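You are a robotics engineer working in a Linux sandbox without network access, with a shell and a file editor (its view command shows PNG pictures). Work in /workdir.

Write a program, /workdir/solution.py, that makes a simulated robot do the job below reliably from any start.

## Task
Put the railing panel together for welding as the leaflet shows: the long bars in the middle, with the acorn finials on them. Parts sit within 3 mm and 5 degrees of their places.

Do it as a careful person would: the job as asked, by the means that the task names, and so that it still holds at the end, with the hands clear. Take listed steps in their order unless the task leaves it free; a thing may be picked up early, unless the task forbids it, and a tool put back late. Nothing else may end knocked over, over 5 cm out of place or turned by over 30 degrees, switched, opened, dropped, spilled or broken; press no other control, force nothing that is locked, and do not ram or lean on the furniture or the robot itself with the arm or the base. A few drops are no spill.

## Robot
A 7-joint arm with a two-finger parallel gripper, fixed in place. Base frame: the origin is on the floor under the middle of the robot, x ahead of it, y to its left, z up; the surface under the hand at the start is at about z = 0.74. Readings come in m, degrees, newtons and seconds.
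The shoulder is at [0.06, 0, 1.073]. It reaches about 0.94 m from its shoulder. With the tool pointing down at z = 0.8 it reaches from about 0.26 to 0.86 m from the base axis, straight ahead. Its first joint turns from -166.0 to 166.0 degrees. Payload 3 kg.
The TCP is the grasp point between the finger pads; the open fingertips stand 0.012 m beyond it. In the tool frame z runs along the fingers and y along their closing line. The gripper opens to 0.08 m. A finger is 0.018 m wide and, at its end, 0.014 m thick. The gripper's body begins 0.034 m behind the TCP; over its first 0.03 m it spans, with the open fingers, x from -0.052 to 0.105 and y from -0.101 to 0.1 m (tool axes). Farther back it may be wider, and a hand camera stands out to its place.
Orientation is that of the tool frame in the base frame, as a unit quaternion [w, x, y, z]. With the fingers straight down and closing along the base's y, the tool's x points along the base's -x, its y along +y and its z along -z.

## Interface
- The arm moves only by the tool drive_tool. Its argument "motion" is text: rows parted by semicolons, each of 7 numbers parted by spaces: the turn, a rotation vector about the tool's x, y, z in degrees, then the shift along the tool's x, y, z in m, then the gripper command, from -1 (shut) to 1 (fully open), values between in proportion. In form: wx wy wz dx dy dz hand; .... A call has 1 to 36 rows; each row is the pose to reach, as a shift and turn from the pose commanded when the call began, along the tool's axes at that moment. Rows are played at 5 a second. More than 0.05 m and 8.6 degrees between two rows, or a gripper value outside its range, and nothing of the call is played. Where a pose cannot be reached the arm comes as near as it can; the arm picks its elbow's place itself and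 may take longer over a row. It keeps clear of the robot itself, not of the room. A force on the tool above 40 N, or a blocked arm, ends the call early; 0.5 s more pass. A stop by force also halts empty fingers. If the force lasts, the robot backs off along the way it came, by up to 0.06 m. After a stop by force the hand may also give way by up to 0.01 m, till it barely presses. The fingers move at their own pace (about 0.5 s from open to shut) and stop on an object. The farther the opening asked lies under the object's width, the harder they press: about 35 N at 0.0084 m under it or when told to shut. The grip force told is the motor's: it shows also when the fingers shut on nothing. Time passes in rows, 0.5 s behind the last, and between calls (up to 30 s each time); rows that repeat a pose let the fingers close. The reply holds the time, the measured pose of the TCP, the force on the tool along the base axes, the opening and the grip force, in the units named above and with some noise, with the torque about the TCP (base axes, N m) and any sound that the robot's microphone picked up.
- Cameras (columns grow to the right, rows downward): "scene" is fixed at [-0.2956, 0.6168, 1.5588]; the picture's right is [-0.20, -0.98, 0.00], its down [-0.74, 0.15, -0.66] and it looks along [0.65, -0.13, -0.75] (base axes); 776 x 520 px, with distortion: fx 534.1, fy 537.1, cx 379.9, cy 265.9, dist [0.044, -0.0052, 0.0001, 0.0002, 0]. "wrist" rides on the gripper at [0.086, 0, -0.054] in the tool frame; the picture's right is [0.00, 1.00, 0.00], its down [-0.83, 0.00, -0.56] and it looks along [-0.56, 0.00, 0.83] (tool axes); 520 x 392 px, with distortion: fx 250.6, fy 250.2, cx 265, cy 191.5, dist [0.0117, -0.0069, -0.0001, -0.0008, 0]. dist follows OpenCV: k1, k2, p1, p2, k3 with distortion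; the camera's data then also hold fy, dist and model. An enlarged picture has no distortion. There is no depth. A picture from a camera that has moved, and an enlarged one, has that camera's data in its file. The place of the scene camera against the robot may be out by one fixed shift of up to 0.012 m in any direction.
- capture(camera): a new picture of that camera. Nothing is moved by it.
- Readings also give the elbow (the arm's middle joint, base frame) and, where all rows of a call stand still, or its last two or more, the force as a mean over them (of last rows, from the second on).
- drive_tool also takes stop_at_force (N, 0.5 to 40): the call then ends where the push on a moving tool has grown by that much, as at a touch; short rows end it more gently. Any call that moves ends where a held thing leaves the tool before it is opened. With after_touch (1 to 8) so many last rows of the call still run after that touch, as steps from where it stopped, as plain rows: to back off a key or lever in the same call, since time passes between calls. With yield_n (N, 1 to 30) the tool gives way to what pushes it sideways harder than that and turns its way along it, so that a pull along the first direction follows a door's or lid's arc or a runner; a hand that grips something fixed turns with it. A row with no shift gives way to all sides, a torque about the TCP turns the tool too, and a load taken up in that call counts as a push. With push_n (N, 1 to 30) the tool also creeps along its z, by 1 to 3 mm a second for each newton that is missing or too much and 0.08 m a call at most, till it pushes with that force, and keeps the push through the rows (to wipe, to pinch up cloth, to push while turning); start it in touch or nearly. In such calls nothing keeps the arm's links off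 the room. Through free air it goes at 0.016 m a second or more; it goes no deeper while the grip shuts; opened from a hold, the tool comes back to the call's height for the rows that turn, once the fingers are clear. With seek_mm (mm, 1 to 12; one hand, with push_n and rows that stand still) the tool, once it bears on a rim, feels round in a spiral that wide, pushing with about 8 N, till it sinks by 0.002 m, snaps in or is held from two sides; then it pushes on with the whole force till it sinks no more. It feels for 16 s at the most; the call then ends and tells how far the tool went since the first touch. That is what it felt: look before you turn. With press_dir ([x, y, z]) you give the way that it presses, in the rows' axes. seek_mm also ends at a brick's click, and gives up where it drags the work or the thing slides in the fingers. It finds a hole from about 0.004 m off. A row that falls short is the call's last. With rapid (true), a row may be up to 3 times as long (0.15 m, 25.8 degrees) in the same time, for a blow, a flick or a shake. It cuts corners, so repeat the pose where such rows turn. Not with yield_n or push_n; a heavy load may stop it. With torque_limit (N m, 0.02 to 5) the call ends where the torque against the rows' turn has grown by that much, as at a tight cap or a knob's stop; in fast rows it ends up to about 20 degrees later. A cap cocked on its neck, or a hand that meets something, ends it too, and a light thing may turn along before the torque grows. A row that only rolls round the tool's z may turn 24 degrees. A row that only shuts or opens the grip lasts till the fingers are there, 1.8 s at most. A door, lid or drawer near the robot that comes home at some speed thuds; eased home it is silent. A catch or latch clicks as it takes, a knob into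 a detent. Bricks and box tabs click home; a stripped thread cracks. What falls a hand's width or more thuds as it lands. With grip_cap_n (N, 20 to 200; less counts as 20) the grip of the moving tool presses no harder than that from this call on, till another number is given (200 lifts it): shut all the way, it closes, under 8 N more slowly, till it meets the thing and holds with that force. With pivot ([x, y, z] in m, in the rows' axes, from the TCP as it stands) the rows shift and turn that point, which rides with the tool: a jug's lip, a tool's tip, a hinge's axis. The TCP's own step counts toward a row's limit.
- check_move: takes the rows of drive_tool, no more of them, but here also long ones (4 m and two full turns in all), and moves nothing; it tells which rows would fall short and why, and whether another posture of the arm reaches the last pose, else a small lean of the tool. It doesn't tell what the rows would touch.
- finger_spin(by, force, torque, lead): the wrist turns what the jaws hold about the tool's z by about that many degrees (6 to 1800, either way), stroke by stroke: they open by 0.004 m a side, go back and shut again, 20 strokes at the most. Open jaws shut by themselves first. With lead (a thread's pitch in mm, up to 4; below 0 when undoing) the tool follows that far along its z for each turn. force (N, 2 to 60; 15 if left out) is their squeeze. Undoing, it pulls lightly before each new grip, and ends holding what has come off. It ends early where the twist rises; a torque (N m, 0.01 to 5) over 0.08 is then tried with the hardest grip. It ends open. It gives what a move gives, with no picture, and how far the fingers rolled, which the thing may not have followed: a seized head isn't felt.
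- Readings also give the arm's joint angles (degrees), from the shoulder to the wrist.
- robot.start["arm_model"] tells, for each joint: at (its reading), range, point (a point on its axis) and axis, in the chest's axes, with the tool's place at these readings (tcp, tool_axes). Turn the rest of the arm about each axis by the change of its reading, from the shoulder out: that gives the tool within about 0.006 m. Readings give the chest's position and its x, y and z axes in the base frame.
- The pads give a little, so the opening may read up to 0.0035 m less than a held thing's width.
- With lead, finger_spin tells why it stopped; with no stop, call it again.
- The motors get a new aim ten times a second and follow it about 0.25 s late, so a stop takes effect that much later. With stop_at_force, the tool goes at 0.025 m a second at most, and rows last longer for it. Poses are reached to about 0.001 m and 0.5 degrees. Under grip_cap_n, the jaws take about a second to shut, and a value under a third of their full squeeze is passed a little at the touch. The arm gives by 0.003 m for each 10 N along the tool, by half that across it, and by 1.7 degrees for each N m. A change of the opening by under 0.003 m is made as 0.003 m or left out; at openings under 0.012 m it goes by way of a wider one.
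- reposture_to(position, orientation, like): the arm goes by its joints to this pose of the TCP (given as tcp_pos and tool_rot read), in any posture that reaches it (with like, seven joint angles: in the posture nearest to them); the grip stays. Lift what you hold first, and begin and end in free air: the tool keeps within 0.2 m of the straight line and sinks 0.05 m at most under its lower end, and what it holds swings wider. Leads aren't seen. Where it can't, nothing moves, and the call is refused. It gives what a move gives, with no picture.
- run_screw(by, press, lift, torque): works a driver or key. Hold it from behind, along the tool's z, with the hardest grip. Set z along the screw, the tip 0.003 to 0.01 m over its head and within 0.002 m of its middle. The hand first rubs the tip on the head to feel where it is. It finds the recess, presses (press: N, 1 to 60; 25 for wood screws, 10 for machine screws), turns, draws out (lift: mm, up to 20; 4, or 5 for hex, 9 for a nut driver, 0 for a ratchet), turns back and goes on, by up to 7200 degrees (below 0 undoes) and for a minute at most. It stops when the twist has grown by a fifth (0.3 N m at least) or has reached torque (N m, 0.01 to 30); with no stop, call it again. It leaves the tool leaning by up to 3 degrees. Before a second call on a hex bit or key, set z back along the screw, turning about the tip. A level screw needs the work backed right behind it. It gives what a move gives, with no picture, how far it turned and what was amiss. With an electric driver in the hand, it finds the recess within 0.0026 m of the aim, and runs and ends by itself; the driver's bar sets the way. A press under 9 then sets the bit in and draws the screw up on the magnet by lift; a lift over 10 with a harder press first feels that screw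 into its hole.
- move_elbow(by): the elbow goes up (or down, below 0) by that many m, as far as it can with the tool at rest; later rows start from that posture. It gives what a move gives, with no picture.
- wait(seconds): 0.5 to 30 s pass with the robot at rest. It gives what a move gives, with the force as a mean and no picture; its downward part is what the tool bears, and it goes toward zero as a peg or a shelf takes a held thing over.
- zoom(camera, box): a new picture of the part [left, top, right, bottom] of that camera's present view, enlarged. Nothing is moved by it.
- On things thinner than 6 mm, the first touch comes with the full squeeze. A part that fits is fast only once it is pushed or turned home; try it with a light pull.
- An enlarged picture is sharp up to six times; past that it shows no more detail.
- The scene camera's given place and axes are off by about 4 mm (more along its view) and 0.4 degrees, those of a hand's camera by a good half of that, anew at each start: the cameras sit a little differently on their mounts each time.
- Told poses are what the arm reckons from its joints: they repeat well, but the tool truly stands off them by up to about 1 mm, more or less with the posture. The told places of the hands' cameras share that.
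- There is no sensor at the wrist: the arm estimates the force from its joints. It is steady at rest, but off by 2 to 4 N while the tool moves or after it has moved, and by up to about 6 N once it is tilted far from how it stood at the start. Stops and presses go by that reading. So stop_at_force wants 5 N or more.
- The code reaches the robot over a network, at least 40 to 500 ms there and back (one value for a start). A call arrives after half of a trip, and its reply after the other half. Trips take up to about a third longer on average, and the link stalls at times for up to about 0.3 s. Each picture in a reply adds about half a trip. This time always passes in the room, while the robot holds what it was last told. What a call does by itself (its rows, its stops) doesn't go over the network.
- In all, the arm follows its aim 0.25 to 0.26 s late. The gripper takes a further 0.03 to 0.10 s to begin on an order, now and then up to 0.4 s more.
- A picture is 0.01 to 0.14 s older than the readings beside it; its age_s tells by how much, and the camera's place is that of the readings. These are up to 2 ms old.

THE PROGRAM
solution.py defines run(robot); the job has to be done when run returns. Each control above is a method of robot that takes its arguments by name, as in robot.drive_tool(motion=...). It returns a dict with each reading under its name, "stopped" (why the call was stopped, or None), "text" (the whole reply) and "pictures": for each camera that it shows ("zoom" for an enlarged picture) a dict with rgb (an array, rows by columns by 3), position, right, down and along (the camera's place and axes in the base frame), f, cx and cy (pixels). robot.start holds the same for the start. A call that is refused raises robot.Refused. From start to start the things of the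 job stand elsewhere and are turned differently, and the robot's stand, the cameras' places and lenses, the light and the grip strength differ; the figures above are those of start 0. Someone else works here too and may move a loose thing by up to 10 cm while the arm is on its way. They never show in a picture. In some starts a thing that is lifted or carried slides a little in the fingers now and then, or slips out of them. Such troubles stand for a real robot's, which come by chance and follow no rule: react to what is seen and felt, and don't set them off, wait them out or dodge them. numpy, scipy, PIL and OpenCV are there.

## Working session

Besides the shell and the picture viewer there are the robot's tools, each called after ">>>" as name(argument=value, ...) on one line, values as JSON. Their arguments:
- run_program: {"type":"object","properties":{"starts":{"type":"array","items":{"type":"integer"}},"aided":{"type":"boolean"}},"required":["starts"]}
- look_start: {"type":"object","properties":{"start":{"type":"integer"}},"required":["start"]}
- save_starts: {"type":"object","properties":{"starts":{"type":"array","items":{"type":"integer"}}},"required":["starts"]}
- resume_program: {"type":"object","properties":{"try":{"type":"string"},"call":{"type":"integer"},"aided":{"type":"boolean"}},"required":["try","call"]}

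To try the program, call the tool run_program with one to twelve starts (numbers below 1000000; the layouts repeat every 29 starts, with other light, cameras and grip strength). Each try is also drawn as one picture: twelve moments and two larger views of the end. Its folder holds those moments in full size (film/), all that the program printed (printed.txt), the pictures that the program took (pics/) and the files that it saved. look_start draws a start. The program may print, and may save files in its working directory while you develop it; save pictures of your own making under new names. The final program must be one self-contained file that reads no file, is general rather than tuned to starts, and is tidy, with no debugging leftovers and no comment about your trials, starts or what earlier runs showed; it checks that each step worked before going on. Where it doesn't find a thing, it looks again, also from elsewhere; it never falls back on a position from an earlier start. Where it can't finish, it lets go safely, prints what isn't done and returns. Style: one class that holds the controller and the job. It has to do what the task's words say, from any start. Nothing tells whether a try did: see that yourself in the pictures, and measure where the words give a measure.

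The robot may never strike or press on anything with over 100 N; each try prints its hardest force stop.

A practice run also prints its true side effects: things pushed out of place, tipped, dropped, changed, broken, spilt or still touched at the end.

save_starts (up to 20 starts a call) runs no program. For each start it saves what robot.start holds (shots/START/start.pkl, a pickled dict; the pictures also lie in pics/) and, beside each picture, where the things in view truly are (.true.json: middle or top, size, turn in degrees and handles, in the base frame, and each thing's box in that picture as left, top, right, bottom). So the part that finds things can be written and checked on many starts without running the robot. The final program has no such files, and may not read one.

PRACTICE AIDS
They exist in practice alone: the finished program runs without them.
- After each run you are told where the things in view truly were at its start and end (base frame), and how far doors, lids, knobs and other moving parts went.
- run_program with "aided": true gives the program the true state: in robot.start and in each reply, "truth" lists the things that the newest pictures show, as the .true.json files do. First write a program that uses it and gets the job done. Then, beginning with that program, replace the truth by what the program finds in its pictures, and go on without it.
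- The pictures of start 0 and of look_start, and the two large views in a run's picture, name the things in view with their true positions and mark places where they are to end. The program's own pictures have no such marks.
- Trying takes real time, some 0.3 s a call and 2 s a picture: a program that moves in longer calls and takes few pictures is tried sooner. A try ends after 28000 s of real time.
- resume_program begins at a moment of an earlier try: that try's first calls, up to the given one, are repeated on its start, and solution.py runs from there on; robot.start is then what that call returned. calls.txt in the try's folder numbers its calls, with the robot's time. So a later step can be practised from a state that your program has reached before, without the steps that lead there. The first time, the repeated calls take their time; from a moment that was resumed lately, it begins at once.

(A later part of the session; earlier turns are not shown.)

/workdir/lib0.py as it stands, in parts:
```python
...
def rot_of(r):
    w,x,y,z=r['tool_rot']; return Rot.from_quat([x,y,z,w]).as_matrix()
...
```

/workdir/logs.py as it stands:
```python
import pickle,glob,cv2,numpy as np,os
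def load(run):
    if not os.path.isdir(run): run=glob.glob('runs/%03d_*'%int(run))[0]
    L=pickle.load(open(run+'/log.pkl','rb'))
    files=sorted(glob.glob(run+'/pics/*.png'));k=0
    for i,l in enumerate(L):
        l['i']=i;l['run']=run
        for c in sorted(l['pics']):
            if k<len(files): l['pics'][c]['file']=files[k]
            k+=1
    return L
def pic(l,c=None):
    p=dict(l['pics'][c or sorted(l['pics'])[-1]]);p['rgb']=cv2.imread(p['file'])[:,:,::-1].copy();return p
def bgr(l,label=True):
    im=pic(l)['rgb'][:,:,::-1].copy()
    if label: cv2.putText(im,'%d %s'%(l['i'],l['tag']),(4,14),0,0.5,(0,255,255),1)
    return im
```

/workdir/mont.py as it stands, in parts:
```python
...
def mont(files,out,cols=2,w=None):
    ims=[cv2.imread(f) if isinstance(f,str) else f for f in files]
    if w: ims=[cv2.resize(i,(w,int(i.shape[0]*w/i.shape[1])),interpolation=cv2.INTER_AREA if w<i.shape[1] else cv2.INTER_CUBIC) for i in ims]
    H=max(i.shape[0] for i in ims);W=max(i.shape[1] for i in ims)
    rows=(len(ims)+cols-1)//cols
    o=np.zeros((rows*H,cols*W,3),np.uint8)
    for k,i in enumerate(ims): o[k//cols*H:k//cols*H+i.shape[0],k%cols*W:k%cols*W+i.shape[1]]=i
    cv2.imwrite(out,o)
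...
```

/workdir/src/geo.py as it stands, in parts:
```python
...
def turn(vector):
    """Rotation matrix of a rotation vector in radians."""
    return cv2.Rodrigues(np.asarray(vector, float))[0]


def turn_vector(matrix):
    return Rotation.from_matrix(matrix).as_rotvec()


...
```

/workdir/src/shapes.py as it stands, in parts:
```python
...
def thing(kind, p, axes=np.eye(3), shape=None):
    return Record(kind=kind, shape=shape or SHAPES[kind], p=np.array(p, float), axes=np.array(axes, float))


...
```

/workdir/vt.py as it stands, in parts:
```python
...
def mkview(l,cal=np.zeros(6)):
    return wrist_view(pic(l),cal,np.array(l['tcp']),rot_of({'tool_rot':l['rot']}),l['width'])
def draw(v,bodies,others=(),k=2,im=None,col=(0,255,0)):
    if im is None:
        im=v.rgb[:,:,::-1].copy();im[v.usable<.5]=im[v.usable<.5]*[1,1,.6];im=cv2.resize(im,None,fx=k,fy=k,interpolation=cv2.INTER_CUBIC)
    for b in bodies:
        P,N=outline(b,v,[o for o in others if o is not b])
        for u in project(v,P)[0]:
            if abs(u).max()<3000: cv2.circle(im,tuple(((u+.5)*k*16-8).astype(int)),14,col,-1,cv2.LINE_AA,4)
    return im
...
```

View /workdir/runs/008_start0/film.png

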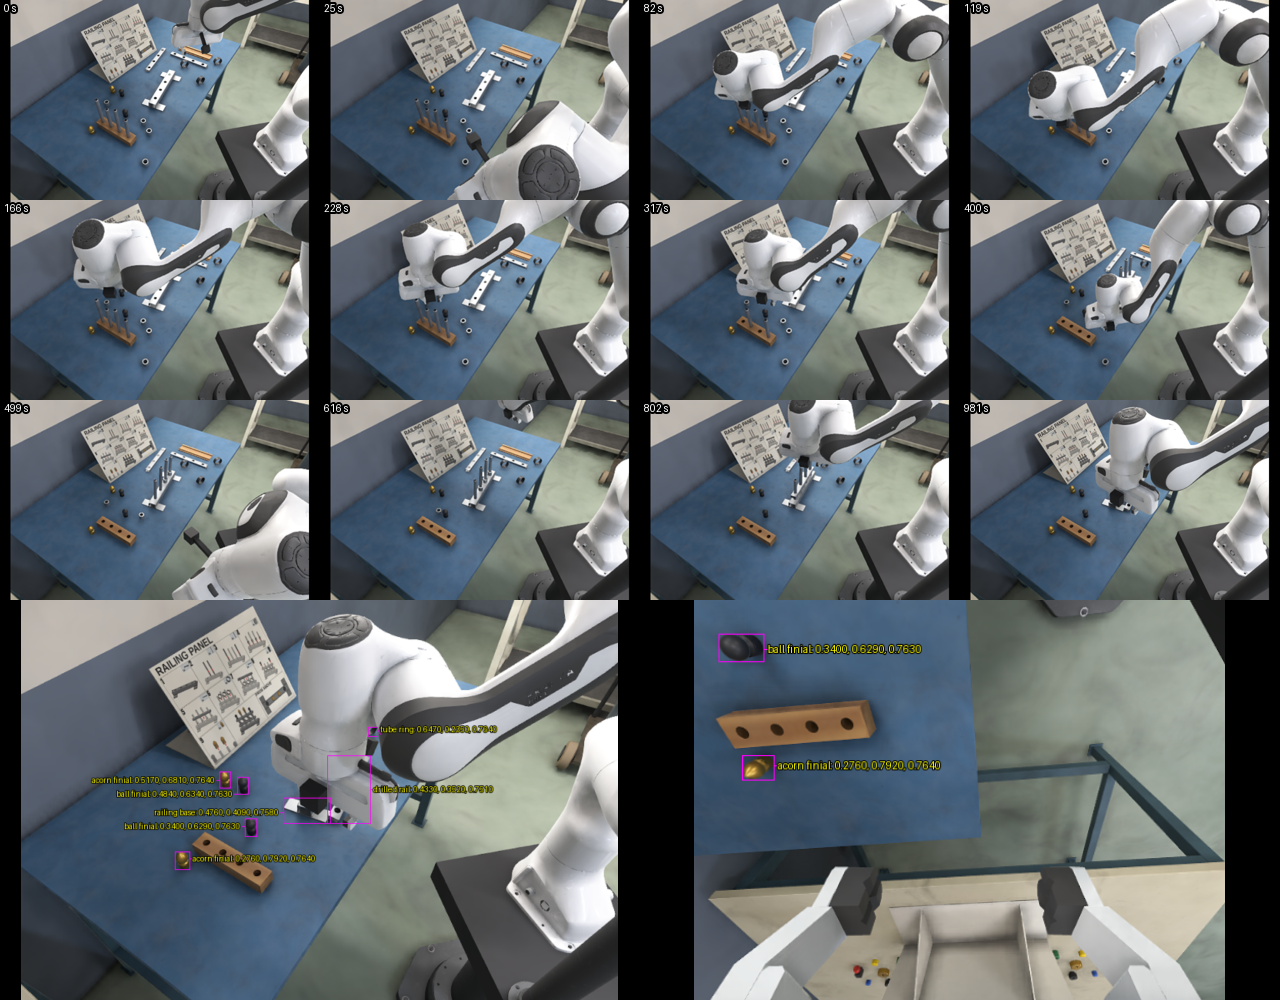

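```bash
cd /workdir && cut -c1-330 runs/008_start1/out.txt | grep -v "gripped\|  base\|feel True"
```

```text
[28 65s] mount [ 2.   0.7  2.8 -2.1  0.6 -3.3] base [456.2 341.  741.7] z[0.0, 0.0, 1.0] h0
[33 93s] study [630.  462.  756.7] ['acorn finial [626.8 458.3 766.1] z[0.0, 0.0, 1.0] h0'] 0.21
[37 99s] study [486.  618.  756.7] ['acorn finial [483.8 615.7 766.4] z[0.0, 0.0, 1.0] h0'] 0.25
[37 99s] survey cpu 22 missing {} ['leaflet', 'tray', 'rack'] base [456.1 341.5 742.1] z[0.0, 0.0, 1.0] h0
      short 198 558; long  233 593; short 268 628; long  303 663; rail 836 220; rail 642 183; sleev 426 589; ball  317 813; ring 711 349; ring 579 26; ball  433 678; ring 668 54; sleev 284 502; sleev 263 428; sleev 182 440; acorn 627 458; acorn 484 616
[37 99s] ===== long bar -0.033
[37 99s] pick long bar [232.6 592.8 836.8] z[0.0, 0.0, 1.0] h0 att [ 0.  0. -0.] grip [ 0.  0. 76.] rel [ 0.2  0.  -0. ] 0.012 0
[46 120s]   load [-3.9  0.3  2.1] [-0.2  0.5  0. ] 0.82
[52 130s]   misfit long bar 0.35 0.73
[52 130s] ===== long bar 0.033
[52 130s] pick long bar [302.7 663.4 836.8] z[0.0, 0.0, 1.0] h0 att [ 0.  0. -0.] grip [ 0.  0. 76.] rel [ 0.2  0.  -0. ] 0.012 0
[62 152s]   load [-4.   0.2  2.3] [0.  0.8 0. ] 0.82
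[68 162s]   misfit long bar 0.23 0.74
[68 162s] ===== short bar -0.099
[68 162s] pick short bar [198.1 558.3 822.8] z[0.0, 0.0, 1.0] h0 att [ 0.  0. -0.] grip [ 0.  0. 62.] rel [225.1   0.   -0. ] 0.012 0
[79 187s]   load [-2.4  0.   1.5] [-0.3  0.6  0. ] 0.72
[85 196s]   misfit short bar 0.27 0.59
[85 196s] ===== short bar 0.099
[85 196s] pick short bar [268.  627.9 822.8] z[0.0, 0.0, 1.0] h0 att [ 0.  0. -0.] grip [ 0.  0. 62.] rel [225.2   0.   -0. ] 0.012 0
[94 220s]   load [-3.3 -0.5  2.7] [0.1 0.7 0. ] 0.75
[100 229s]   misfit short bar 0.36 0.66
[100 229s] ===== sleeve -0.099
[100 229s] pick sleeve [182.  440.1 754.2] z[0.0, 0.0, 1.0] h0 att [255.  15.  -0.] grip [0. 0. 4.] rel [-59.8  15.   -0. ] 0.012 0.104
[111 247s]   load [ 0.5  0.2 -0.1] [-0.2 -0.1 -0. ] 0.66
[111 247s]   lean [0.1 1.1 0. ] 0.75
[117 258s]   misfit sleeve 0.17 0.57
[117 258s] ===== sleeve -0.033
[117 258s] pick sleeve [262.9 428.5 754.3] z[0.0, 0.0, 1.0] h0 att [240.  15.  -0.] grip [0. 0. 4.] rel [225.2  15.   -0. ] 0.012 0.114
[127 274s]   load [ 0.2 -0.  -0.4] [-0.2 -0.1 -0. ] 0.68
[127 274s]   lean [0.7 1.1 0. ] 0.72
[133 285s]   misfit sleeve 0.33 0.53
[133 285s] ===== sleeve 0.033
[133 285s] pick sleeve [284.4 502.  754.1] z[0.0, 0.0, 1.0] h0 att [ 0.  0. -0.] grip [0. 0. 4.] rel [ 0.3  0.  -0. ] 0.012 0.113
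[143 303s]   load [-0.   0.2 -0.1] [-0.  -1.2  0. ] 0.48
[143 303s]   lean [ 0.3 -0.4  0. ] 0.58
[149 314s]   misfit sleeve 0.36 0.59
[149 314s] ===== sleeve 0.099
[149 314s] pick sleeve [426.3 589.  754.2] z[0.0, 0.0, 1.0] h0 att [240.   0.  -0.] grip [0. 0. 4.] rel [225.2   0.   -0. ] 0.012 0.085
[159 332s]   load [-1.7  0.2  1.2] [ 0.   1.6 -0. ] 0.7
[159 332s]   lean [0.5 0.9 0. ] 0.69
[165 342s]   misfit sleeve 0.17 0.55
[165 342s] ===== rail 0.0
[165 342s] pick rail [641.6 183.2 748.4] z[0.0, 0.0, 1.0] h56 att [235.7   0.   -0. ] grip [ 0.  0. 10.] rel [ 0.2  0.  -0. ] 0.012 0.087
[170 352s]   feel False [ 1.1 -0.6  8.5] [-0.8, -2.2, 3.2]
Setback: the hand met something on its way to the rail.
[191 409s] study [486.  615.  756.7] ['acorn finial [484.  615.7 766.2] z[0.0, 0.0, 1.0] h0'] 0.17
[195 417s] study [627.  459.  756.7] ['acorn finial [626.6 458.4 766.2] z[0.0, 0.0, 1.0] h0'] 0.2
[199 426s] study [195.  930.  756.7] ['unknown [204.  936.  756.7] z[0.0, 0.0, 1.0] h0'] 0.14
[203 432s] study [231.  957.  756.7] ['unknown [252.  975.  756.7] z[0.0, 0.0, 1.0] h0'] 0.22
[203 432s] survey cpu 70 missing {} ['leaflet', 'tray', 'rack', 'unknown', 'unknown'] base [455.7 341.5 741.4] z[0.0, 0.0, 1.0] h0
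      rail 696 184; rail 835 220; ring 579 26; ring 669 54; ring 712 349; ball  317 814; ball  433 678; acorn 484 616; acorn 627 458
[203 432s] ===== rail 0.0
[203 432s] pick rail [695.8 184.4 748.4] z[0.0, 0.0, 1.0] h57 att [237.2   0.   -0. ] grip [33.  0. 10.] rel [ 0.1  0.  -0. ] 0.012 0.087
[213 457s]   load [ 0.1  0.4 -0.8] [-0.3  0.1  0.2] 0.78
[213 457s]   lean [-1.  1.  0.] 0.62
[215 462s]   feel False [0.4 0.5 8. ] [1.9, -0.2, -2.0]
[218 465s]   load [ 0.1 -0.1 -3.3] [-0.3 -4.7 -0. ] 0.3
[218 465s]   lean [-0.1  0.8  0. ] 0.79
[221 470s]   load [-0.3  0.2  0.3] [-0.1 -0.  -0. ] 0.8
[221 470s]   lean [2.3 0.1 0. ] 0.69
[227 480s]   misfit rail 0.58 0.6
[227 480s] ===== ring 0.0
[227 480s] pick ring [711.8 349.1 765.4] z[-0.85, 0.53, 0.0] h148 att [238.  -0.  -0.] grip [-13.  -29.5   0. ] rel [  0.1 -10.   -0. ] 0.003 0.013
[238 507s]   load [-0.2  0.2  1.8] [ 0.5  0.2 -0. ] 0.85
[238 507s]   lean [ 0.4 -0.5  0. ] 0.51
[244 520s]   misfit ring inf 0.0
misfit ring
[244 520s] ===== ring -0.066
[244 520s] pick ring [669.   53.5 765.5] z[-0.84, 0.54, 0.0] h147 att [237.4  -0.   -0. ] grip [-13.  -29.5   0. ] rel [ 0.3  5.  -0. ] 0.003 0.003
Setback: something new lies next to the ring.
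[262 561s]   STOP None [161.3, -8.6, -39.0, 126.7, -30.0, 67.0, -67.3] [0.8, 0.5, -0.1]
Setback: the arm was stopped on its way.
[283 618s] study [627.  459.  756.7] ['acorn finial [626.9 458.3 766.4] z[0.0, 0.0, 1.0] h0'] 0.18
[287 624s] study [486.  615.  756.7] ['acorn finial [484.1 615.9 766. ] z[0.0, 0.0, 1.0] h0'] 0.27
[291 630s] study [315.  816.  756.7] ['ball finial [316.9 813.2 764.8] z[0.0, 0.0, 1.0] h0'] 0.09
[291 630s] survey cpu 98 missing {} ['leaflet', 'tray', 'rack'] base [455.9 341.3 741.8] z[0.0, 0.0, 1.0] h0
      rail 835 221; ring 579 26; ring 668 54; ball  433 678; acorn 627 458; acorn 484 616; ball  317 813
[291 630s] ===== ring -0.066
[291 630s] pick ring [668.5  53.7 765.4] z[-0.85, 0.52, 0.0] h148 att [238.4  -0.   -0. ] grip [-13.  -29.5   0. ] rel [ 0.4  5.  -0. ] 0.003 0.003
Setback: something new lies next to the ring.
[315 696s] study [486.  618.  756.7] ['acorn finial [484.  615.5 766.2] z[0.0, 0.0, 1.0] h0'] 0.27
[319 704s] study [630.  462.  756.7] ['acorn finial [626.7 458.3 765.9] z[0.0, 0.0, 1.0] h0'] 0.22
[324 714s] study [222.  951.  756.7] ['unknown [210.  945.  756.7] z[0.0, 0.0, 1.0] h0', 'unknown [246.  972.  756.7] z[0.0, 0.0, 1.0] h0'] 0.39
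[328 720s] study [174.  903.  756.7] ['unknown [174.  906.  756.7] z[0.0, 0.0, 1.0] h0'] 0.11
[332 726s] study [132.  858.  756.7] ['unknown [141.  873.  756.7] z[0.0, 0.0, 1.0] h0'] 0.12
[336 732s] study [105.  828.  756.7] ['unknown [ 96.  828.  756.7] z[0.0, 0.0, 1.0] h0'] 0.1
[336 732s] survey cpu 115 missing {} ['leaflet', 'tray', 'rack', 'unknown', 'unknown', 'unknown', 'unknown', 'unknown'] base [456.  341.4 741.9] z[0.0, 0.0, 1.0] h0
      rail 835 220; ball  432 678; ring 579 26; ring 668 54; ball  317 813; acorn 484 615; acorn 627 458
[336 732s] ===== ring -0.066
[336 732s] pick ring [668.3  53.7 765.6] z[-0.85, 0.52, 0.0] h149 att [238.6  -0.   -0. ] grip [-13.  -29.5   0. ] rel [ 0.3  5.  -0. ] 0.003 0.003
[348 761s]   load [-5.6  0.3 -0.4] [ 0.1 -0.3 -0. ] 0.91
[348 761s]   lean [ 0.4 -0.4  0. ] 0.6
[352 765s]   load [-0.1  0.2 -0. ] [ 0.  -0.1 -0. ] 0.85
[352 765s]   lean [ 0.4 -0.3  0. ] 0.65
[358 778s]   misfit ring 0.26 0.83
[358 778s] ===== ring 0.066
[358 778s] pick ring [579.1  25.7 765.5] z[0.79, 0.62, 0.0] h38 att [-51.9  -5.    0. ] grip [ 13. -29.   0.] rel [180.3  15.    0. ] 0.003 0.0
[368 798s]   load [-0.8 -0.9 -1. ] [ 0.6  7.1 -0. ] 0.64
[368 798s]   lean [0.5 0.6 0. ] 0.0
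[370 807s]   feel False [-1.  -3.4  2.9] [0.6, -1.3, 0.0]
[374 811s]   misfit ring 2.95 0.48
misfit ring
[374 811s] ===== rail 0.0
[374 811s] pick rail [835.3 220.2 748.9] z[0.0, 0.0, 1.0] h28 att [208. -15.  -0.] grip [ 0.  0. 10.] rel [-73.2 -15.   -0. ] 0.012 0
[381 827s] set down rail [538.8 144.2 749.2] z[0.0, 0.0, 1.0] h107
[384 832s]   load [-1.  -0.2  0.5] [-0.1 -0.2 -0.1] 0.87
[386 836s]   feel False [-0.8 -0.5  1.7] [1.5, -0.2, -2.5]
[388 839s] pick rail [538.8 144.2 749.2] z[0.0, 0.0, 1.0] h107 att [-73.2   0.   -0. ] grip [ 0.  0. 10.] rel [ 0.3  0.  -0. ] 0.003 0.005
[396 852s]   load [-0.9  0.7 -0.1] [-0.1 -0.8  0.2] 0.72
Setback: the base is not where it was.
[418 906s] study [486.  615.  756.7] ['acorn finial [484.  615.9 765.9] z[0.0, 0.0, 1.0] h0'] 0.24
[422 915s] study [627.  456.  756.7] ['acorn finial [626.7 458.3 765.8] z[0.0, 0.0, 1.0] h0'] 0.24
[426 923s] study [195.  930.  756.7] ['unknown [201.  933.  756.7] z[0.0, 0.0, 1.0] h0'] 0.12
[430 929s] study [231.  957.  756.7] ['unknown [252.  975.  756.7] z[0.0, 0.0, 1.0] h0'] 0.45
[430 929s] survey cpu 138 missing {'rail': 1} ['leaflet', 'tray', 'rack', 'unknown', 'unknown'] base [455.8 341.4 741.6] z[0.0, 0.0, 1.0] h0
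      ball  317 813; ball  432 679; acorn 484 616; acorn 627 458
[430 929s] ===== rail 0.0
Setback: no rail is to be seen.
[445 962s]   STOP None [158.7, -7.7, -36.7, 126.3, -29.3, 66.7, -67.7] [1.0, 0.6, -0.1]
Setback: the arm was stopped on its way.
[466 1022s] study [627.  459.  756.7] ['acorn finial [626.7 458.4 766.2] z[0.0, 0.0, 1.0] h0'] 0.2
[470 1029s] study [486.  615.  756.7] ['acorn finial [484.1 615.8 765.6] z[0.0, 0.0, 1.0] h0'] 0.2
[474 1035s] study [312.  825.  756.7] ['ball finial [316.8 812.9 765.2] z[0.0, 0.0, 1.0] h0'] 0.1
[478 1044s] study [390.  300.  756.7] [] 0.1
[478 1044s] survey cpu 155 missing {'rail': 1} ['leaflet', 'tray', 'rack'] base [456.  341.5 741.8] z[0.0, 0.0, 1.0] h0
      ball  433 679; acorn 627 458; acorn 484 616; ball  317 813
[478 1044s] ===== rail 0.0
Setback: no rail is to be seen.
[498 1092s] study [486.  618.  756.7] ['acorn finial [484.  615.7 765.9] z[0.0, 0.0, 1.0] h0'] 0.18
[502 1100s] study [630.  459.  756.7] ['acorn finial [626.6 458.5 766.2] z[0.0, 0.0, 1.0] h0'] 0.23
[502 1100s] survey cpu 164 missing {'rail': 1} ['leaflet', 'tray', 'rack'] base [456.1 341.5 742.3] z[0.0, 0.0, 1.0] h0
      ball  433 678; ball  317 813; acorn 484 616; acorn 627 459
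[502 1100s] ===== rail 0.0
Setback: no rail is to be seen.
[505 1107s] end real 1193 cpu 164
```

```bash
cd /workdir && cut -c1-330 runs/008_start3/out.txt | grep -v "gripped\|  base\|feel True\|misfit\|lean"; ls runs/008_start3 runs/008_start3/film; head -30 runs/008_start3/calls.txt | cut -c1-200
```

```text
[24 49s] mount [-0.2 -0.6 -0.7  2.8  4.9 -3. ] base [504.7 330.4 740.2] z[0.0, 0.0, 1.0] h135
[29 78s] study [321.  522.  755.2] ['acorn finial [321.5 521.  764.8] z[0.0, 0.0, 1.0] h0'] 0.19
[33 86s] study [441.  519.  755.2] ['acorn finial [440.8 518.6 764.7] z[0.0, 0.0, 1.0] h0'] 0.18
[37 93s] study [261.  984.  755.2] ['unknown [231.  963.  755.2] z[0.0, 0.0, 1.0] h0'] 0.12
[37 93s] survey cpu 24 missing {'short bar': 1, 'sleeve': -1, 'ring': 1} ['leaflet', 'tray', 'rack', 'unknown'] base [505.1 330.3 740.1] z[0.0, 0.0, 1.0] h135
      short 233 594; long  269 629; long  339 700; rail 721 134; rail 695 335; ring 480 174; sleev(toppled) 879 255; ring 682 -3; sleev 396 558; ball  371 741; ball  512 578; sleev 179 483; sleev 567 496; sleev 457 230; acorn 322 521; acorn 441 519
[37 93s] ===== long bar -0.033
[37 93s] pick long bar [268.5 629.3 835.6] z[0.0, 0.0, 1.0] h0 att [ 0.  0. -0.] grip [ 0.  0. 76.] rel [150.4   0.   -0. ] 0.012 0
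Setback: something new lies next to the long bar.
[60 160s] study [441.  519.  755.2] ['acorn finial [440.7 518.7 765.1] z[0.0, 0.0, 1.0] h0'] 0.19
[64 166s] study [369.  744.  755.2] ['ball finial [370.9 740.8 763.7] z[0.0, 0.0, 1.0] h0'] 0.31
[68 173s] study [246.  981.  755.2] [] 0.31
[68 173s] survey cpu 48 missing {} ['leaflet', 'tray', 'rack'] base [504.9 330.3 740.1] z[0.0, 0.0, 1.0] h135
      short 234 594; long  269 630; short 304 665; long  339 700; rail 721 134; rail 695 335; ring 864 246; acorn 322 521; ring 480 174; ring 682 -3; sleev 396 558; sleev 457 230; ball  512 578; sleev 567 496; sleev 179 483; acorn 441 519; ball  371 741
[68 173s] ===== long bar -0.033
[68 173s] pick long bar [269.3 629.9 835.3] z[0.0, 0.0, 1.0] h0 att [ 0.  0. -0.] grip [ 0.  0. 76.] rel [150.4   0.   -0. ] 0.012 0
[78 197s]   load [-5.5 -0.2  2.6] [-0.2  0.6  0. ] 0.83
[82 201s]   load [-0.4  0.   0.6] [0.1 0.3 0. ] 0.84
[88 210s] ===== long bar 0.033
[88 210s] pick long bar [339.3 700.3 835.3] z[0.0, 0.0, 1.0] h0 att [ 0.  0. -0.] grip [ 0.  0. 76.] rel [165.5   0.   -0. ] 0.012 0
[99 239s]   load [-5.  -0.2  2.3] [ 0.   0.4 -0. ] 0.75
[105 248s] ===== short bar -0.099
[105 248s] pick short bar [234.4 594.3 821.3] z[0.0, 0.0, 1.0] h0 att [ 0.  0. -0.] grip [ 0.  0. 62.] rel [180.5   0.   -0. ] 0.012 0
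[118 280s]   load [-4.1 -0.1  2.1] [ 0.   0.5 -0. ] 0.8
[124 289s] ===== short bar 0.099
[124 289s] pick short bar [304.4 664.5 821.3] z[0.0, 0.0, 1.0] h0 att [ 0.  0. -0.] grip [ 0.  0. 62.] rel [180.3   0.   -0. ] 0.012 0
[136 318s]   load [-6.2 -0.2  2.8] [ 0.1  1.2 -0. ] 0.78
[140 322s]   load [-1.1 -0.3  0.6] [-0.   0.5 -0. ] 0.78
[142 327s]   feel False [ 1.4 -0.5  4.4] [-0.4, -0.7, -3.5]
[146 332s] ===== sleeve -0.099
[146 332s] pick sleeve [178.7 483.2 752.6] z[0.0, 0.0, 1.0] h0 att [ 0.  0. -0.] grip [0. 0. 4.] rel [180.4   0.   -0. ] 0.012 0.085
Setback: the sleeve slipped out of the fingers.
[170 382s]   STOP None [157.1, -8.0, -35.4, 126.7, -29.2, 66.1, -67.7] [1.0, 0.7, 2.4]
Setback: the arm was stopped on its way.
[189 435s] study [321.  522.  755.2] ['acorn finial [321.5 520.9 765.4] z[0.0, 0.0, 1.0] h0'] 0.17
[193 443s] study [441.  519.  755.2] ['acorn finial [441.  518.6 764.8] z[0.0, 0.0, 1.0] h0'] 0.17
[197 450s] study [306.  480.  755.2] ['sleeve [306.5 479.8 752.6] z[0.91, 0.41, 0.0] h24'] 0.28
[201 457s] study [372.  744.  755.2] ['ball finial [370.7 741.1 763.5] z[0.0, 0.0, 1.0] h0'] 0.24
[205 464s] study [252.  984.  755.2] [] 0.24
[209 470s] study [ 279.  1005.   755.2] [] 0.24
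[209 470s] survey cpu 101 missing {'sleeve': -1, 'ring': 1} ['leaflet', 'tray', 'rack'] base [504.9 330.3 740.1] z[0.0, 0.0, 1.0] h136
      rail 721 134; rail 695 335; ring 480 174; sleev(toppled) 878 254; ring 682 -3; sleev 396 559; ball  512 578; sleev 457 230; sleev 567 496; acorn 321 521; acorn 441 519; sleev(toppled) 307 480; ball  371 741
[209 470s] ===== sleeve -0.099
[209 470s] pick sleeve [395.7 558.7 752.5] z[0.0, 0.0, 1.0] h0 att [180.   0.  -0.] grip [0. 0. 4.] rel [180.5   0.   -0. ] 0.012 0.085
[221 495s]   load [ 1.6 -0.3 -0.5] [-0.1 -0.9  0. ] 0.78
[227 505s] ===== sleeve -0.033
[227 505s] pick sleeve [567.  495.9 752.9] z[0.0, 0.0, 1.0] h0 att [ 0.  0. -0.] grip [0. 0. 4.] rel [150.4   0.   -0. ] 0.012 0.113
[239 535s]   load [-0.1 -0.1  0.8] [ 0.2 -0.9  0. ] 0.78
[241 538s]   feel False [ 0.5 -5.1 49.5] [-0.5, 1.2, 2.3]
[245 541s]   load [-0.1 -0.1 -0.3] [-0.1  0.2 -0. ] 0.78
[251 551s] ===== sleeve 0.033
[251 551s] pick sleeve [456.8 229.8 752.5] z[0.0, 0.0, 1.0] h0 att [-75. -15.  -0.] grip [ 1.8  0.  10.8] rel [  0.4 -15.   -0. ] 0.012 0.112
[262 575s]   load [0.2 0.2 0.3] [ 0.4  1.3 -0. ] 0.77
[268 585s] ===== sleeve 0.099
[268 585s] pick sleeve [306.5 479.8 752.6] z[0.91, 0.41, 0.0] h24 att [24.2 45.  -0. ] grip [4.9 0.  8.9] rel [ 60.6 -45.   -0. ] 0.012 0.073
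Setback: the sleeve slipped out of the fingers.
[296 655s] study [321.  522.  755.2] ['acorn finial [321.6 520.8 764.6] z[0.0, 0.0, 1.0] h0'] 0.14
[300 663s] study [441.  519.  755.2] ['acorn finial [440.9 518.7 764.7] z[0.0, 0.0, 1.0] h0'] 0.16
[304 670s] study [270.  990.  755.2] [] 0.16
[308 675s] study [204.  933.  755.2] ['unknown [219.  951.  755.2] z[0.0, 0.0, 1.0] h0'] 0.15
[308 675s] survey cpu 134 missing {'long bar': -1, 'sleeve': 1} ['leaflet', 'tray', 'rack', 'unknown'] base [505.  329.9 740.1] z[0.0, 0.0, 1.0] h135
      long  309 670; rail 721 134; rail 695 335; ring 864 246; ring 480 174; ring 682 -3; ball  371 741; ball  512 578; acorn 322 521; acorn 441 519
[308 675s] ===== sleeve 0.099
Setback: no sleeve is to be seen.
[329 736s] study [441.  519.  755.2] ['acorn finial [440.8 518.6 765. ] z[0.0, 0.0, 1.0] h0'] 0.16
[333 742s] study [321.  519.  755.2] ['acorn finial [321.4 520.9 764.9] z[0.0, 0.0, 1.0] h0'] 0.19
[337 749s] study [372.  744.  755.2] ['ball finial [370.8 741.2 763.4] z[0.0, 0.0, 1.0] h0'] 0.26
[341 755s] study [255.  990.  755.2] [] 0.26
[345 764s] study [375.  405.  755.2] [] 0.26
[345 764s] survey cpu 154 missing {'sleeve': 1} ['leaflet', 'tray', 'rack'] base [504.9 330.1 740.2] z[0.0, 0.0, 1.0] h135
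      rail 721 134; rail 695 335; ring 864 246; ring 683 -3; ring 480 174; ball  512 578; acorn 441 519; acorn 321 521; ball  371 741
[345 764s] ===== sleeve 0.099
Setback: no sleeve is to be seen.
[360 794s]   STOP None [153.8, -7.4, -32.3, 126.4, -28.2, 66.1, -68.6] [-1.8, 0.7, 1.0]
Setback: the arm was stopped on its way.
[379 844s] study [321.  522.  755.2] ['acorn finial [321.5 520.9 764.5] z[0.0, 0.0, 1.0] h0'] 0.18
[383 852s] study [441.  519.  755.2] ['acorn finial [441.  518.6 765.4] z[0.0, 0.0, 1.0] h0'] 0.19
[387 858s] study [372.  741.  755.2] ['ball finial [370.8 741.1 763.4] z[0.0, 0.0, 1.0] h0'] 0.23
[391 864s] study [255.  987.  755.2] [] 0.23
[395 870s] study [ 279.  1005.   755.2] [] 0.23
[395 870s] survey cpu 169 missing {'ring': 1} ['leaflet', 'tray', 'rack'] base [505.  330.1 740.1] z[0.0, 0.0, 1.0] h135
      rail 721 134; rail 695 335; ring 481 174; sleev(toppled) 877 253; ring 682 -3; ball  512 578; acorn 321 521; acorn 441 519; ball  371 741
[395 870s] ===== sleeve 0.099
Setback: the hand cannot get at the sleeve.
[398 880s] end real 952 cpu 173
runs/008_start3:
calls.txt
film
film.png
log.pkl
out.txt
pics
printed.txt
solution.py

runs/008_start3/film:
00_0s.png
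01_30s.png
02_78s.png
03_110s.png
04_158s.png
05_206s.png
06_277s.png
07_359s.png
08_457s.png
09_574s.png
10_733s.png
11_880s.png
1 4.3 s drive_tool
2 4.5 s zoom
3 7.6 s drive_tool
4 7.8 s zoom
5 10.9 s drive_tool
6 11.2 s zoom
7 14.3 s drive_tool
8 14.5 s zoom
9 17.6 s drive_tool
10 17.8 s zoom
11 20.9 s drive_tool
12 21.1 s zoom
13 30.2 s drive_tool
14 30.5 s zoom
15 34.6 s drive_tool
16 34.8 s zoom
17 38.6 s drive_tool
18 38.8 s zoom
19 42.5 s drive_tool
20 42.8 s zoom
21 46.5 s drive_tool
22 46.7 s zoom
23 49.2 s drive_tool
24 49.5 s zoom
25 72.8 s drive_tool
26 75.1 s drive_tool
27 75.3 s zoom
28 78.0 s drive_tool
29 78.3 s zoom
30 82.9 s drive_tool
```

```bash
cd /workdir && cat > show.py <<'E'
import sys; from logs import *
L=load(sys.argv[1])
for i in range(int(sys.argv[2]),int(sys.argv[3])+1):
    l=L[i];r=l['reply'];a=dict(l['args']);m=a.pop('motion',None)
    if l['name']=='zoom': print(i,'zoom',a['box']);continue
    rows=m.split(';') if m else []
    print(i,l['name'],l['tag'],a,len(rows),rows[-1] if rows else '','\n    ',r.get('time_s'),r.get('tcp_pos'),r.get('ft_force'),r.get('width'),r.get('stopped'))
E
python show.py runs/008_start0 94 96;python show.py runs/008_start0 409 411; python show.py runs/008_start3 239 241; python show.py runs/008_start1 166 170;python show.py runs/008_start1 213 224; python - <<'E'
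from logs import *
L=load('/workdir/runs/008_start3');print(L[241]['reply']['text']);print(L[156]['reply']['text'])
for i in range(150,158): print(i,L[i]['name'],L[i]['tag'],L[i]['reply'].get('stopped'),L[i]['tcp'],L[i]['width'])
E
```

```text
94 zoom [208, 92, 323, 179]
95 drive_tool insert {} 2  0.14888 -2.26776 0.11209 0.00029 0.00058 0.01465 -1.00000 
     245.2 [0.5018, 0.3902, 0.9481] [0.4, 0.5, 0.3] 0.0157 None
96 drive_tool insert {'stop_at_force': 9} 8  0.00000 0.00000 0.00000 0.00069 0.00032 0.03500 -1.00000 
     246.6 [0.502, 0.3907, 0.9423] [-0.8, 0.2, 3.2] 0.0157 stopped in row 4: the force on the tool changed by as much as was asked; the commanded pose now lies on the row's line, as far along as the tool got
409 zoom [0, 0, 520, 392]
410 drive_tool insert {} 2  0.35408 0.25341 -1.96044 0.00115 0.00210 0.01377 -1.00000 
     913.4 [0.4492, 0.428, 0.9536] [0.8, 1.2, -2.2] 0.0299 None
411 drive_tool insert {'stop_at_force': 9} 11  0.00000 0.00000 0.00000 0.00017 0.00188 0.05468 -1.00000 
     914.9 [0.4498, 0.4286, 0.9484] [0.9, 0.9, -3.1] 0.0299 stopped in row 4: the force on the tool changed by as much as was asked; the commanded pose now lies on the row's line, as far along as the tool got
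239 zoom [148, 164, 394, 350]
240 drive_tool insert {} 2  -0.20513 0.86977 -0.24639 0.00028 -0.00001 0.01396 -1.00000 
     537.0 [0.5277, 0.3044, 0.9523] [-0.6, 1.0, -0.4] 0.0248 None
241 drive_tool insert {'stop_at_force': 9} 11  0.00000 0.00000 0.00000 0.00032 0.00206 0.05346 -1.00000 
     538.5 [0.5285, 0.3042, 0.9465] [-0.5, 1.2, 2.3] 0.0248 stopped in row 4: the force on the tool changed by as much as was asked; the commanded pose now lies on the row's line, as far along as the tool got
166 drive_tool pick {} 11  -0.09630 1.58408 -10.33445 0.05319 -0.17364 0.09059 0.15000 
     345.8 [0.6414, 0.1826, 0.848] [-0.2, -0.4, 0.3] 0.046 None
167 drive_tool pick {} 2  0.00000 0.00000 -0.00000 0.00000 0.00000 0.01536 0.15000 
     347.0 [0.6421, 0.1832, 0.8326] [0.9, -1.1, -0.1] 0.046 None
168 zoom [0, 0, 520, 392]
169 drive_tool pick {} 4  0.00000 0.00000 0.11251 0.00027 -0.00020 0.03980 0.15000 
     349.1 [0.6412, 0.1831, 0.7932] [-0.1, -0.5, -0.2] 0.046 None
170 drive_tool pick {'stop_at_force': 12} 8  0.00000 0.00000 0.00000 0.00000 0.00000 0.03500 0.15000 
     351.6 [0.6428, 0.1823, 0.7671] [-0.8, -2.2, 3.2] 0.046 stopped in row 8: the force on the tool changed by as much as was asked; the commanded pose now lies on the row's line, as far along as the tool got
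213 zoom [0, 0, 520, 392]
214 drive_tool insert {} 2  0.32184 -0.07262 0.57945 -0.00036 -0.00124 0.01562 -1.00000 
     459.0 [0.488, 0.3429, 0.9518] [0.5, -1.5, -3.9] 0.03 None
215 drive_tool insert {'stop_at_force': 9} 11  0.00000 0.00000 0.00000 0.00044 0.00061 0.05283 -1.00000 
     462.2 [0.4891, 0.343, 0.9065] [1.9, -0.2, -2.0] 0.03 stopped in row 11: the force on the tool changed by as much as was asked; the commanded pose now lies on the row's line, as far along as the tool got
216 drive_tool insert {} 3  0.00000 0.00000 0.00000 -0.00006 -0.00006 -0.01000 -1.00000 
     463.5 [0.4881, 0.3427, 0.9172] [1.2, -0.2, -3.4] 0.03 None
217 drive_tool line_up {} 5  -0.02107 0.27003 -0.32565 -0.00104 -0.00010 -0.04985 -1.00000 
     465.3 [0.4867, 0.3422, 0.9664] [-0.3, -0.2, -2.2] 0.03 None
218 zoom [0, 0, 520, 392]
219 drive_tool line_up {} 4  0.28727 4.68102 -0.07572 0.00113 0.00032 -0.00014 -1.00000 
     468.7 [0.4884, 0.3419, 0.9666] [-0.7, -0.4, -3.2] 0.03 None
220 drive_tool line_up {} 2  0.00000 0.00000 -0.00000 -0.00006 0.00001 0.00079 -1.00000 
     469.9 [0.4884, 0.342, 0.9659] [-0.6, -0.3, -3.1] 0.03 None
221 zoom [0, 0, 520, 392]
222 drive_tool insert {} 2  0.15330 0.02921 -0.69896 -0.00077 0.00092 0.01457 -1.00000 
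     472.1 [0.4881, 0.3408, 0.9518] [-0.3, -0.5, -3.3] 0.03 None
223 drive_tool insert {'stop_at_force': 9} 11  0.00000 0.00000 0.00000 -0.00256 -0.00020 0.05212 -1.00000 
     475.1 [0.4904, 0.3422, 0.8996] [0.1, -1.2, -3.4] 0.03 None
224 drive_tool insert {} 1 0.00000 0.00000 0.00000 0.00000 0.00000 0.00000 0.15000 
     476.3 [0.4905, 0.3421, 0.8999] [0.4, -1.3, -0.4] 0.046 None
time_s: 538.5
tcp_pos: [0.5285, 0.3042, 0.9465]
tool_rot: [-0.004, 0.254, 0.967, 0.002]
ft_force: [-0.5, 1.2, 2.3]
torque: [-0.11, -0.01, -0.11]
width: 0.0248
finger_force: 27.6
joint angles: [66.0, 13.3, -33.8, 123.8, 10.9, 45.7, 54.7]
elbow: [0.159, 0.109, 1.3649]
joints allow a turn about the tool's z of: [90.0, -270.0]
chest position: [-0.0001, 0.0001, 1.073]
chest axes: [[1.0, 0.0, 0.0], [0.0, 1.0, 0.0], [0.0, 0.0, 1.0]]
stopped in row 4: the force on the tool changed by as much as was asked; the commanded pose now lies on the row's line, as far along as the tool got
time_s: 354.4
tcp_pos: [0.3445, 0.4444, 0.8628]
tool_rot: [-0.003, 0.825, -0.565, 0.002]
ft_force: [-1.7, 1.6, 0.4]
mean force: [-1.74, 1.59, 0.27]
torque: [-0.22, -0.15, -0.12]
width: 0.0158
finger_force: 0.0
joint angles: [54.9, 16.2, 2.4, 132.2, -1.7, 31.3, -52.5]
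elbow: [0.1529, 0.139, 1.3529]
joints allow a turn about the tool's z of: [210.0, -190.0]
chest position: [-0.0001, 0.0001, 1.073]
chest axes: [[1.0, 0.0, 0.0], [0.0, 1.0, 0.0], [0.0, 0.0, 1.0]]
150 zoom pick None [0.1784, 0.4837, 0.8325] 0.0406
151 drive_tool pick None [0.1781, 0.4828, 0.7921] 0.0406
152 drive_tool pick None [0.1778, 0.4832, 0.758] 0.0406
153 drive_tool pick None [0.1779, 0.4832, 0.7575] 0.0248
154 drive_tool pick None [0.1785, 0.4824, 0.7923] 0.0248
155 drive_tool line_up stopped in row 12: the held thing left the tool; the commanded pose is now the measured one [0.3443, 0.4442, 0.8625] 0.0
156 drive_tool recover None [0.3445, 0.4444, 0.8628] 0.0158
157 drive_tool recover None [0.344, 0.4443, 0.8926] 0.0158
```

```bash
cd /workdir && cat > trk.py <<'E'
from vt import *
def track(run):
    L=load(run);p=np.array(L[0]['tcp']);R=rot_of({'tool_rot':L[0]['rot']});out=[]
    for l in L[1:]:
        mp=np.array(l['tcp']);mR=rot_of({'tool_rot':l['rot']})
        if l['name']!='drive_tool': 
            continue
        rows=np.array([[float(x) for x in r.split()] for r in l['args']['motion'].split(';')])
        q=p+R@rows[-1,3:6];Q=R@turn(np.radians(rows[-1,:3]))
        st=l['reply']['stopped']
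        if st or np.linalg.norm(q-mp)>0.012: q,Q=mp,mR
        else: out.append((l,mp-q,np.degrees(turn_vector(mR@Q.T)),q-p))
        p,R=q,Q
    return out
if __name__=='__main__':
  for st in (0,1,3):
    o=track(f'runs/008_start{st}')
    for l,e,r,d in o:
        if l['tag']=='insert' and l['args']['motion'].endswith('-1.00000'): print(st,l['i'],'F' if 'stop_at_force' in l['args'] else ' ',e*1e3,r,'move',d*1e3,np.round(l['reply']['joint angles']).astype(int))
E
python trk.py
```

```text
0 95   [-0.73 -0.29  0.21] [0.1  0.01 0.11] move [ -0.06   0.65 -14.65] [ 53  15 -12 118   2  46  62]
0 97   [-0.4 -0.5  0.1] [0. 0. 0.] move [ 0. -0. 10.] [ 53  15 -11 118   1  46  62]
0 101   [-0.33 -0.59 -0.09] [-0.3  -0.2   0.11] move [ -5.19   2.32 -12.56] [ 53  15 -11 118   2  46  62]
0 102 F [ 0.93 -1.16  2.4 ] [-0.3  -0.2  -0.11] move [ -0.26   1.47 -35.  ] [ 52  18 -10 119   3  42  62]
0 118   [-0.44 -0.93 -0.38] [0.04 0.16 0.  ] move [ -2.3    0.75 -15.04] [ 54  14  -6 120   2  46  53]
0 119 F [-0.16 -0.83  2.13] [0.04 0.16 0.  ] move [  0.92   0.8  -35.  ] [ 53  17  -6 121   2  42  52]
0 137   [-0.31 -0.8  -0.06] [ 0.08 -0.1   0.  ] move [ -3.86   0.14 -13.41] [ 44  20  -9 116   4  43  24]
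0 138 F [ 0.58 -0.69  1.14] [ 0.09 -0.21  0.  ] move [  0.1    0.59 -35.  ] [ 43  23  -8 116   4  39  24]
0 154   [ 0.22 -0.98 -0.32] [-0.22 -0.07 -0.  ] move [ -5.34  -0.79 -13.8 ] [ 57  15  -3 123   0  41  46]
0 155 F [ 0.37 -0.6   1.79] [-0.33 -0.19 -0.12] move [ -0.35   1.52 -35.  ] [ 60  19  -5 123   1  37  46]
0 173   [-0.12 -1.16 -0.21] [-0.05 -0.1  -0.  ] move [  1.32   1.02 -16.13] [ 43  21  -8 113   4  47  24]
0 174 F [-0.36 -1.94  0.17] [-0.05 -0.1  -0.  ] move [  0.13   1.19 -51.29] [ 42  26  -7 114   5  41  23]
0 191   [ 0.25 -1.25  0.35] [ 0.   -0.24  0.11] move [  0.9    0.33 -15.55] [ 54  16 -13 117   5  48  59]
0 192 F [ 0.52 -1.22  0.35] [ 0.   -0.24 -0.  ] move [ -0.27   1.27 -51.9 ] [ 53  21 -12 118   7  42  58]
0 257   [-0.84 -2.02 -0.97] [-0.08 -0.   -0.11] move [  2.27   0.09 -16.47] [ 91  20 -45 119  19  49  41]
0 258 F [-0.97 -1.77 -1.37] [-0.08 -0.   -0.11] move [  0.83   2.05 -51.  ] [ 87  25 -40 119  24  44  37]
0 305   [0.23 0.28 0.02] [ 0.05 -0.27  0.  ] move [  1.44   1.09 -15.49] [ 92  21 -39 120  18  46  33]
0 306 F [-0.16 -0.44  0.26] [ 0.05 -0.27  0.  ] move [ -0.32  -0.28 -51.94] [ 88  26 -34 120  23  40  29]
0 410   [0.38 1.49 0.85] [-0.2  -0.17  0.2 ] move [ -0.3   -2.37 -13.77] [ 49  13  -1 120   0  46 -98]
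0 412   [-0.5 -1.2  0.1] [0. 0. 0.] move [-0. -0. 10.] [ 48  13  -1 120   0  47 -98]
1 47   [ 0.25  0.37 -0.81] [ 0.07 -0.15 -0.  ] move [  4.95  -0.46 -13.06] [  -4    3   47  135   -3   43 -135]
1 48 F [0.44 0.45 0.99] [ 0.07 -0.15 -0.  ] move [ -0.69  -0.58 -35.  ] [  -3    9   45  136   -9   38 -131]
1 63   [ 0.12 -0.03 -0.25] [ 0.24 -0.1  -0.  ] move [  5.31   0.23 -13.24] [  20   10   19  125   -4   46 -139]
1 64 F [0.52 0.44 1.45] [ 0.24  0.02 -0.  ] move [ -0.4   -0.66 -35.  ] [  20   14   18  126   -6   41 -138]
1 80   [-0.37  0.55 -0.28] [-0.02  0.24  0.  ] move [ -3.19  -2.17 -13.83] [ 32  -3  18 147   1  35   3]
1 81 F [0.27 0.66 2.32] [0.09 0.28 0.  ] move [  0.96  -0.51 -35.  ] [ 31   2  17 147  -2  30   5]
1 95   [ 0.18 -0.21 -0.45] [-0.04 -0.12 -0.  ] move [ -2.76  -2.22 -12.28] [ 31  19   4 117  -2  44 -10]
1 96 F [ 0.64 -0.02  1.35] [ 0.   -0.22 -0.  ] move [ -0.46   0.31 -35.  ] [ 31  22   4 118  -2  40  -9]
1 112   [ 0.04 -0.68 -0.45] [0.24 0.14 0.  ] move [ -0.28   1.08 -15.29] [ 32   1  20 141 -20  45 -52]
1 113 F [ 0.44  0.3  -0.35] [0.23 0.14 0.1 ] move [ -0.     0.62 -51.99] [ 32   8  19 141 -27  39 -46]
1 128   [-0.01 -0.63 -0.4 ] [-0.01  0.17  0.1 ] move [  1.08   1.13 -15.27] [ 29   9  14 124  -3  62   0]
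1 129 F [-0.05 -0.45 -0.45] [-0.01  0.17  0.1 ] move [  0.04   0.63 -52.06] [ 30  14  14 126  -5  56   2]
1 144   [ 0.05  0.   -0.46] [ 0.1   0.01 -0.  ] move [  0.53   0.79 -14.71] [   8   10   31  127   -8   44 -136]
1 145 F [ 0.31  0.54 -0.59] [ 0.1   0.01 -0.  ] move [ -0.06  -0.04 -52.67] [  10   17   29  128  -14   38 -132]
1 160   [ 0.42 -0.55 -0.47] [ 0.05 -0.03  0.04] move [ -1.59  -1.56 -14.26] [ 29  19   6 117  -2  43 -10]
1 161 F [ 0.64 -0.28 -0.13] [ 0.05 -0.03  0.04] move [ -0.42   0.53 -53.14] [ 29  24   6 118  -3  36  -9]
1 214   [-0.36  0.08  0.46] [ 0.14  0.04 -0.32] move [ -0.36   1.24 -15.62] [   3   11   36  126   -9   45 -134]
1 216   [-1.  -0.3  0.7] [-0.   -0.11 -0.  ] move [ 0.  0. 10.] [   4   15   35  127  -12   41 -132]
1 222   [-1.79 -0.91  0.69] [ 0.09 -0.4  -0.06] move [  0.4   -0.77 -14.59] [   3    9   36  130  -12   39 -132]
1 223 F [-1.15 -0.36  0.64] [ 0.09 -0.4  -0.06] move [  1.66   0.85 -52.15] [   5   16   33  130  -20   34 -127]
1 239   [-1.96 -0.24  0.86] [-0.14 -0.23  0.41] move [  2.8    0.5  -13.37] [   5    5   36  124    3   60 -142]
1 240 F [-1.08 -0.59 -0.08] [-0.14 -0.23  0.41] move [   1.82    0.25 -101.56] [   7   17   33  128   -5   46 -138]
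1 353   [-1.61 -2.72 -0.76] [ 0.13  0.   -0.13] move [ -0.07   0.06 -15.15] [  22  -10   26  143    1   42 -133]
1 354 F [-1.59 -2.48 -0.33] [ 0.13  0.   -0.13] move [   1.58    2.65 -109.53] [  21    7   25  146  -15   26 -121]
1 369   [-1.13 -3.62 -0.85] [ 0.02  0.11 -0.14] move [ -0.96   1.15 -15.56] [ 32  15   2 109   9  68  30]
3 83   [ 0.4  -0.47 -0.16] [0.14 0.25 0.  ] move [ -1.04   0.43 -14.35] [ 26  10   8 124  -3  45  66]
3 84 F [ 0.39 -0.84 -0.06] [ 0.    0.16 -0.  ] move [  0.31   0.07 -35.  ] [ 26  14   8 126  -4  40  66]
3 100   [ 0.17 -0.37  0.2 ] [ 0.01 -0.01  0.11] move [ -5.06   1.43 -13.19] [ 28   9  13 127  -3  44  57]
3 101 F [ 0.89 -0.4   0.9 ] [ 0.01 -0.01  0.11] move [ -0.22   0.33 -35.  ] [ 28  13  12 128  -5  40  58]
3 119   [-0.45 -0.62 -0.12] [-0.27  0.18 -0.  ] move [ -4.78  -0.32 -13.34] [ 18  16   9 122  -4  42  30]
3 120 F [-0.01 -0.67  1.68] [-0.04 -0.04 -0.  ] move [  0.87   1.25 -35.  ] [ 19  19   8 122  -5  38  30]
3 141   [ 0.98 -0.31  0.21] [-0.14  0.28 -0.  ] move [ -1.63   0.19 -14.55] [ 55  11  -8 129   0  39  47]
3 222   [-0.71 -2.21  2.35] [-0.48 -0.07  0.  ] move [  1.5    0.15 -15.76] [ 56  19 -30 120  13  46  18]
3 223 F [-0.28 -2.68  2.52] [-0.48  0.04 -0.11] move [  0.67   2.37 -51.67] [ 55  25 -29 120  18  40  14]
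3 240   [-0.13 -2.34  1.9 ] [-0.57 -0.07  0.03] move [ -0.25   0.13 -13.96] [ 66  13 -34 123  10  47  55]
3 242   [-0.9  0.3  0.3] [0. 0. 0.] move [-0.  0. 10.] [ 66  12 -34 124  10  47  56]
3 246   [-1.16 -0.06 -0.19] [0.12 0.21 0.  ] move [  0.12   0.01 -15.76] [ 66  13 -33 124  11  46  55]
3 247 F [-1.29  0.22 -0.52] [0.12 0.21 0.  ] move [  1.22   0.02 -52.76] [ 63  19 -30 124  16  40  51]
3 263   [-0.9   0.88 -0.83] [-0.    0.38  0.03] move [ -0.84   0.6  -14.19] [  53   16  -16  114   15   66 -152]
3 264 F [-1.36  0.77 -0.5 ] [-0.12  0.38  0.04] move [  1.06  -0.89 -59.83] [  51   22  -14  115   17   59 -154]
```

```bash
cd /workdir && cat > dv.py <<'E'
from vt import *
def wview(l):
    w=l['world'];return mkview(l,w['mount'])
def wthings(l):
    w=l['world'];T=[thing(*t) for t in w['things']]
    if w['load']:
        k,p,a=w['load'];R=rot_of({'tool_rot':l['rot']});T.append(thing(k,np.array(l['tcp'])+R@p,R@a))
    return T
def shot(l,k=1,over=True):
    v=wview(l);T=wthings(l)
    im=draw(v,[t for t in T if np.linalg.norm(t.p-v.eye)<0.6] if over else [],T,k=k) if over else cv2.resize(v.rgb[:,:,::-1],None,fx=k,fy=k,interpolation=cv2.INTER_CUBIC)
    cv2.putText(im,'%d %s'%(l['i'],l['tag']),(4,14),0,0.5,(0,255,255),1);return im
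if __name__=='__main__':
    ims=[]
    for a in sys.argv[3:]:
        run,ids=a.split(':');L=load('runs/'+run)
        for i in ids.split(','):
            over=not i.endswith('r');i=int(i.rstrip('r'))
            while L[i]['name']!='zoom': i-=1
            ims.append(shot(L[i],1,over))
    mont(ims,'v/'+sys.argv[1],int(sys.argv[2]),520)
E
python dv.py a.png 3 008_start1:168,244,248,296,368,374,396 008_start0:319,414; python show.py runs/008_start1 244 250 | cut -c1-150
```

```text
244 zoom [157, 43, 371, 204]
245 drive_tool pick {} 21  10.87115 5.22594 122.57782 0.23416 0.27786 0.04796 -0.10000 
     528.8 [0.6755, 0.0652, 0.8758] [0.7, -1.0, -0.5] 0.0367 None
246 drive_tool pick {} 2  -0.00000 -0.00000 0.00000 -0.00000 0.00000 0.00500 -0.10000 
     530.0 [0.6755, 0.0653, 0.8707] [0.9, -1.0, -0.3] 0.0367 None
247 zoom [0, 0, 520, 392]
248 drive_tool recover {} 1 0.00000 0.00000 0.00000 0.00000 0.00000 0.00000 0.31750 
     531.6 [0.6755, 0.0653, 0.8707] [1.0, -1.1, -0.4] 0.0526 None
249 drive_tool recover {} 4  0.00000 0.00000 0.00000 -0.00000 0.00000 -0.03000 0.31750 
     533.2 [0.6755, 0.0652, 0.9009] [0.3, -0.3, -0.4] 0.0526 None
250 drive_tool sweep {} 15  12.92469 19.39397 -66.49176 -0.07484 0.29147 -0.17165 0.31750 
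     537.0 [0.4689, 0.2837, 1.0722] [1.1, -1.0, -1.2] 0.0526 None
```

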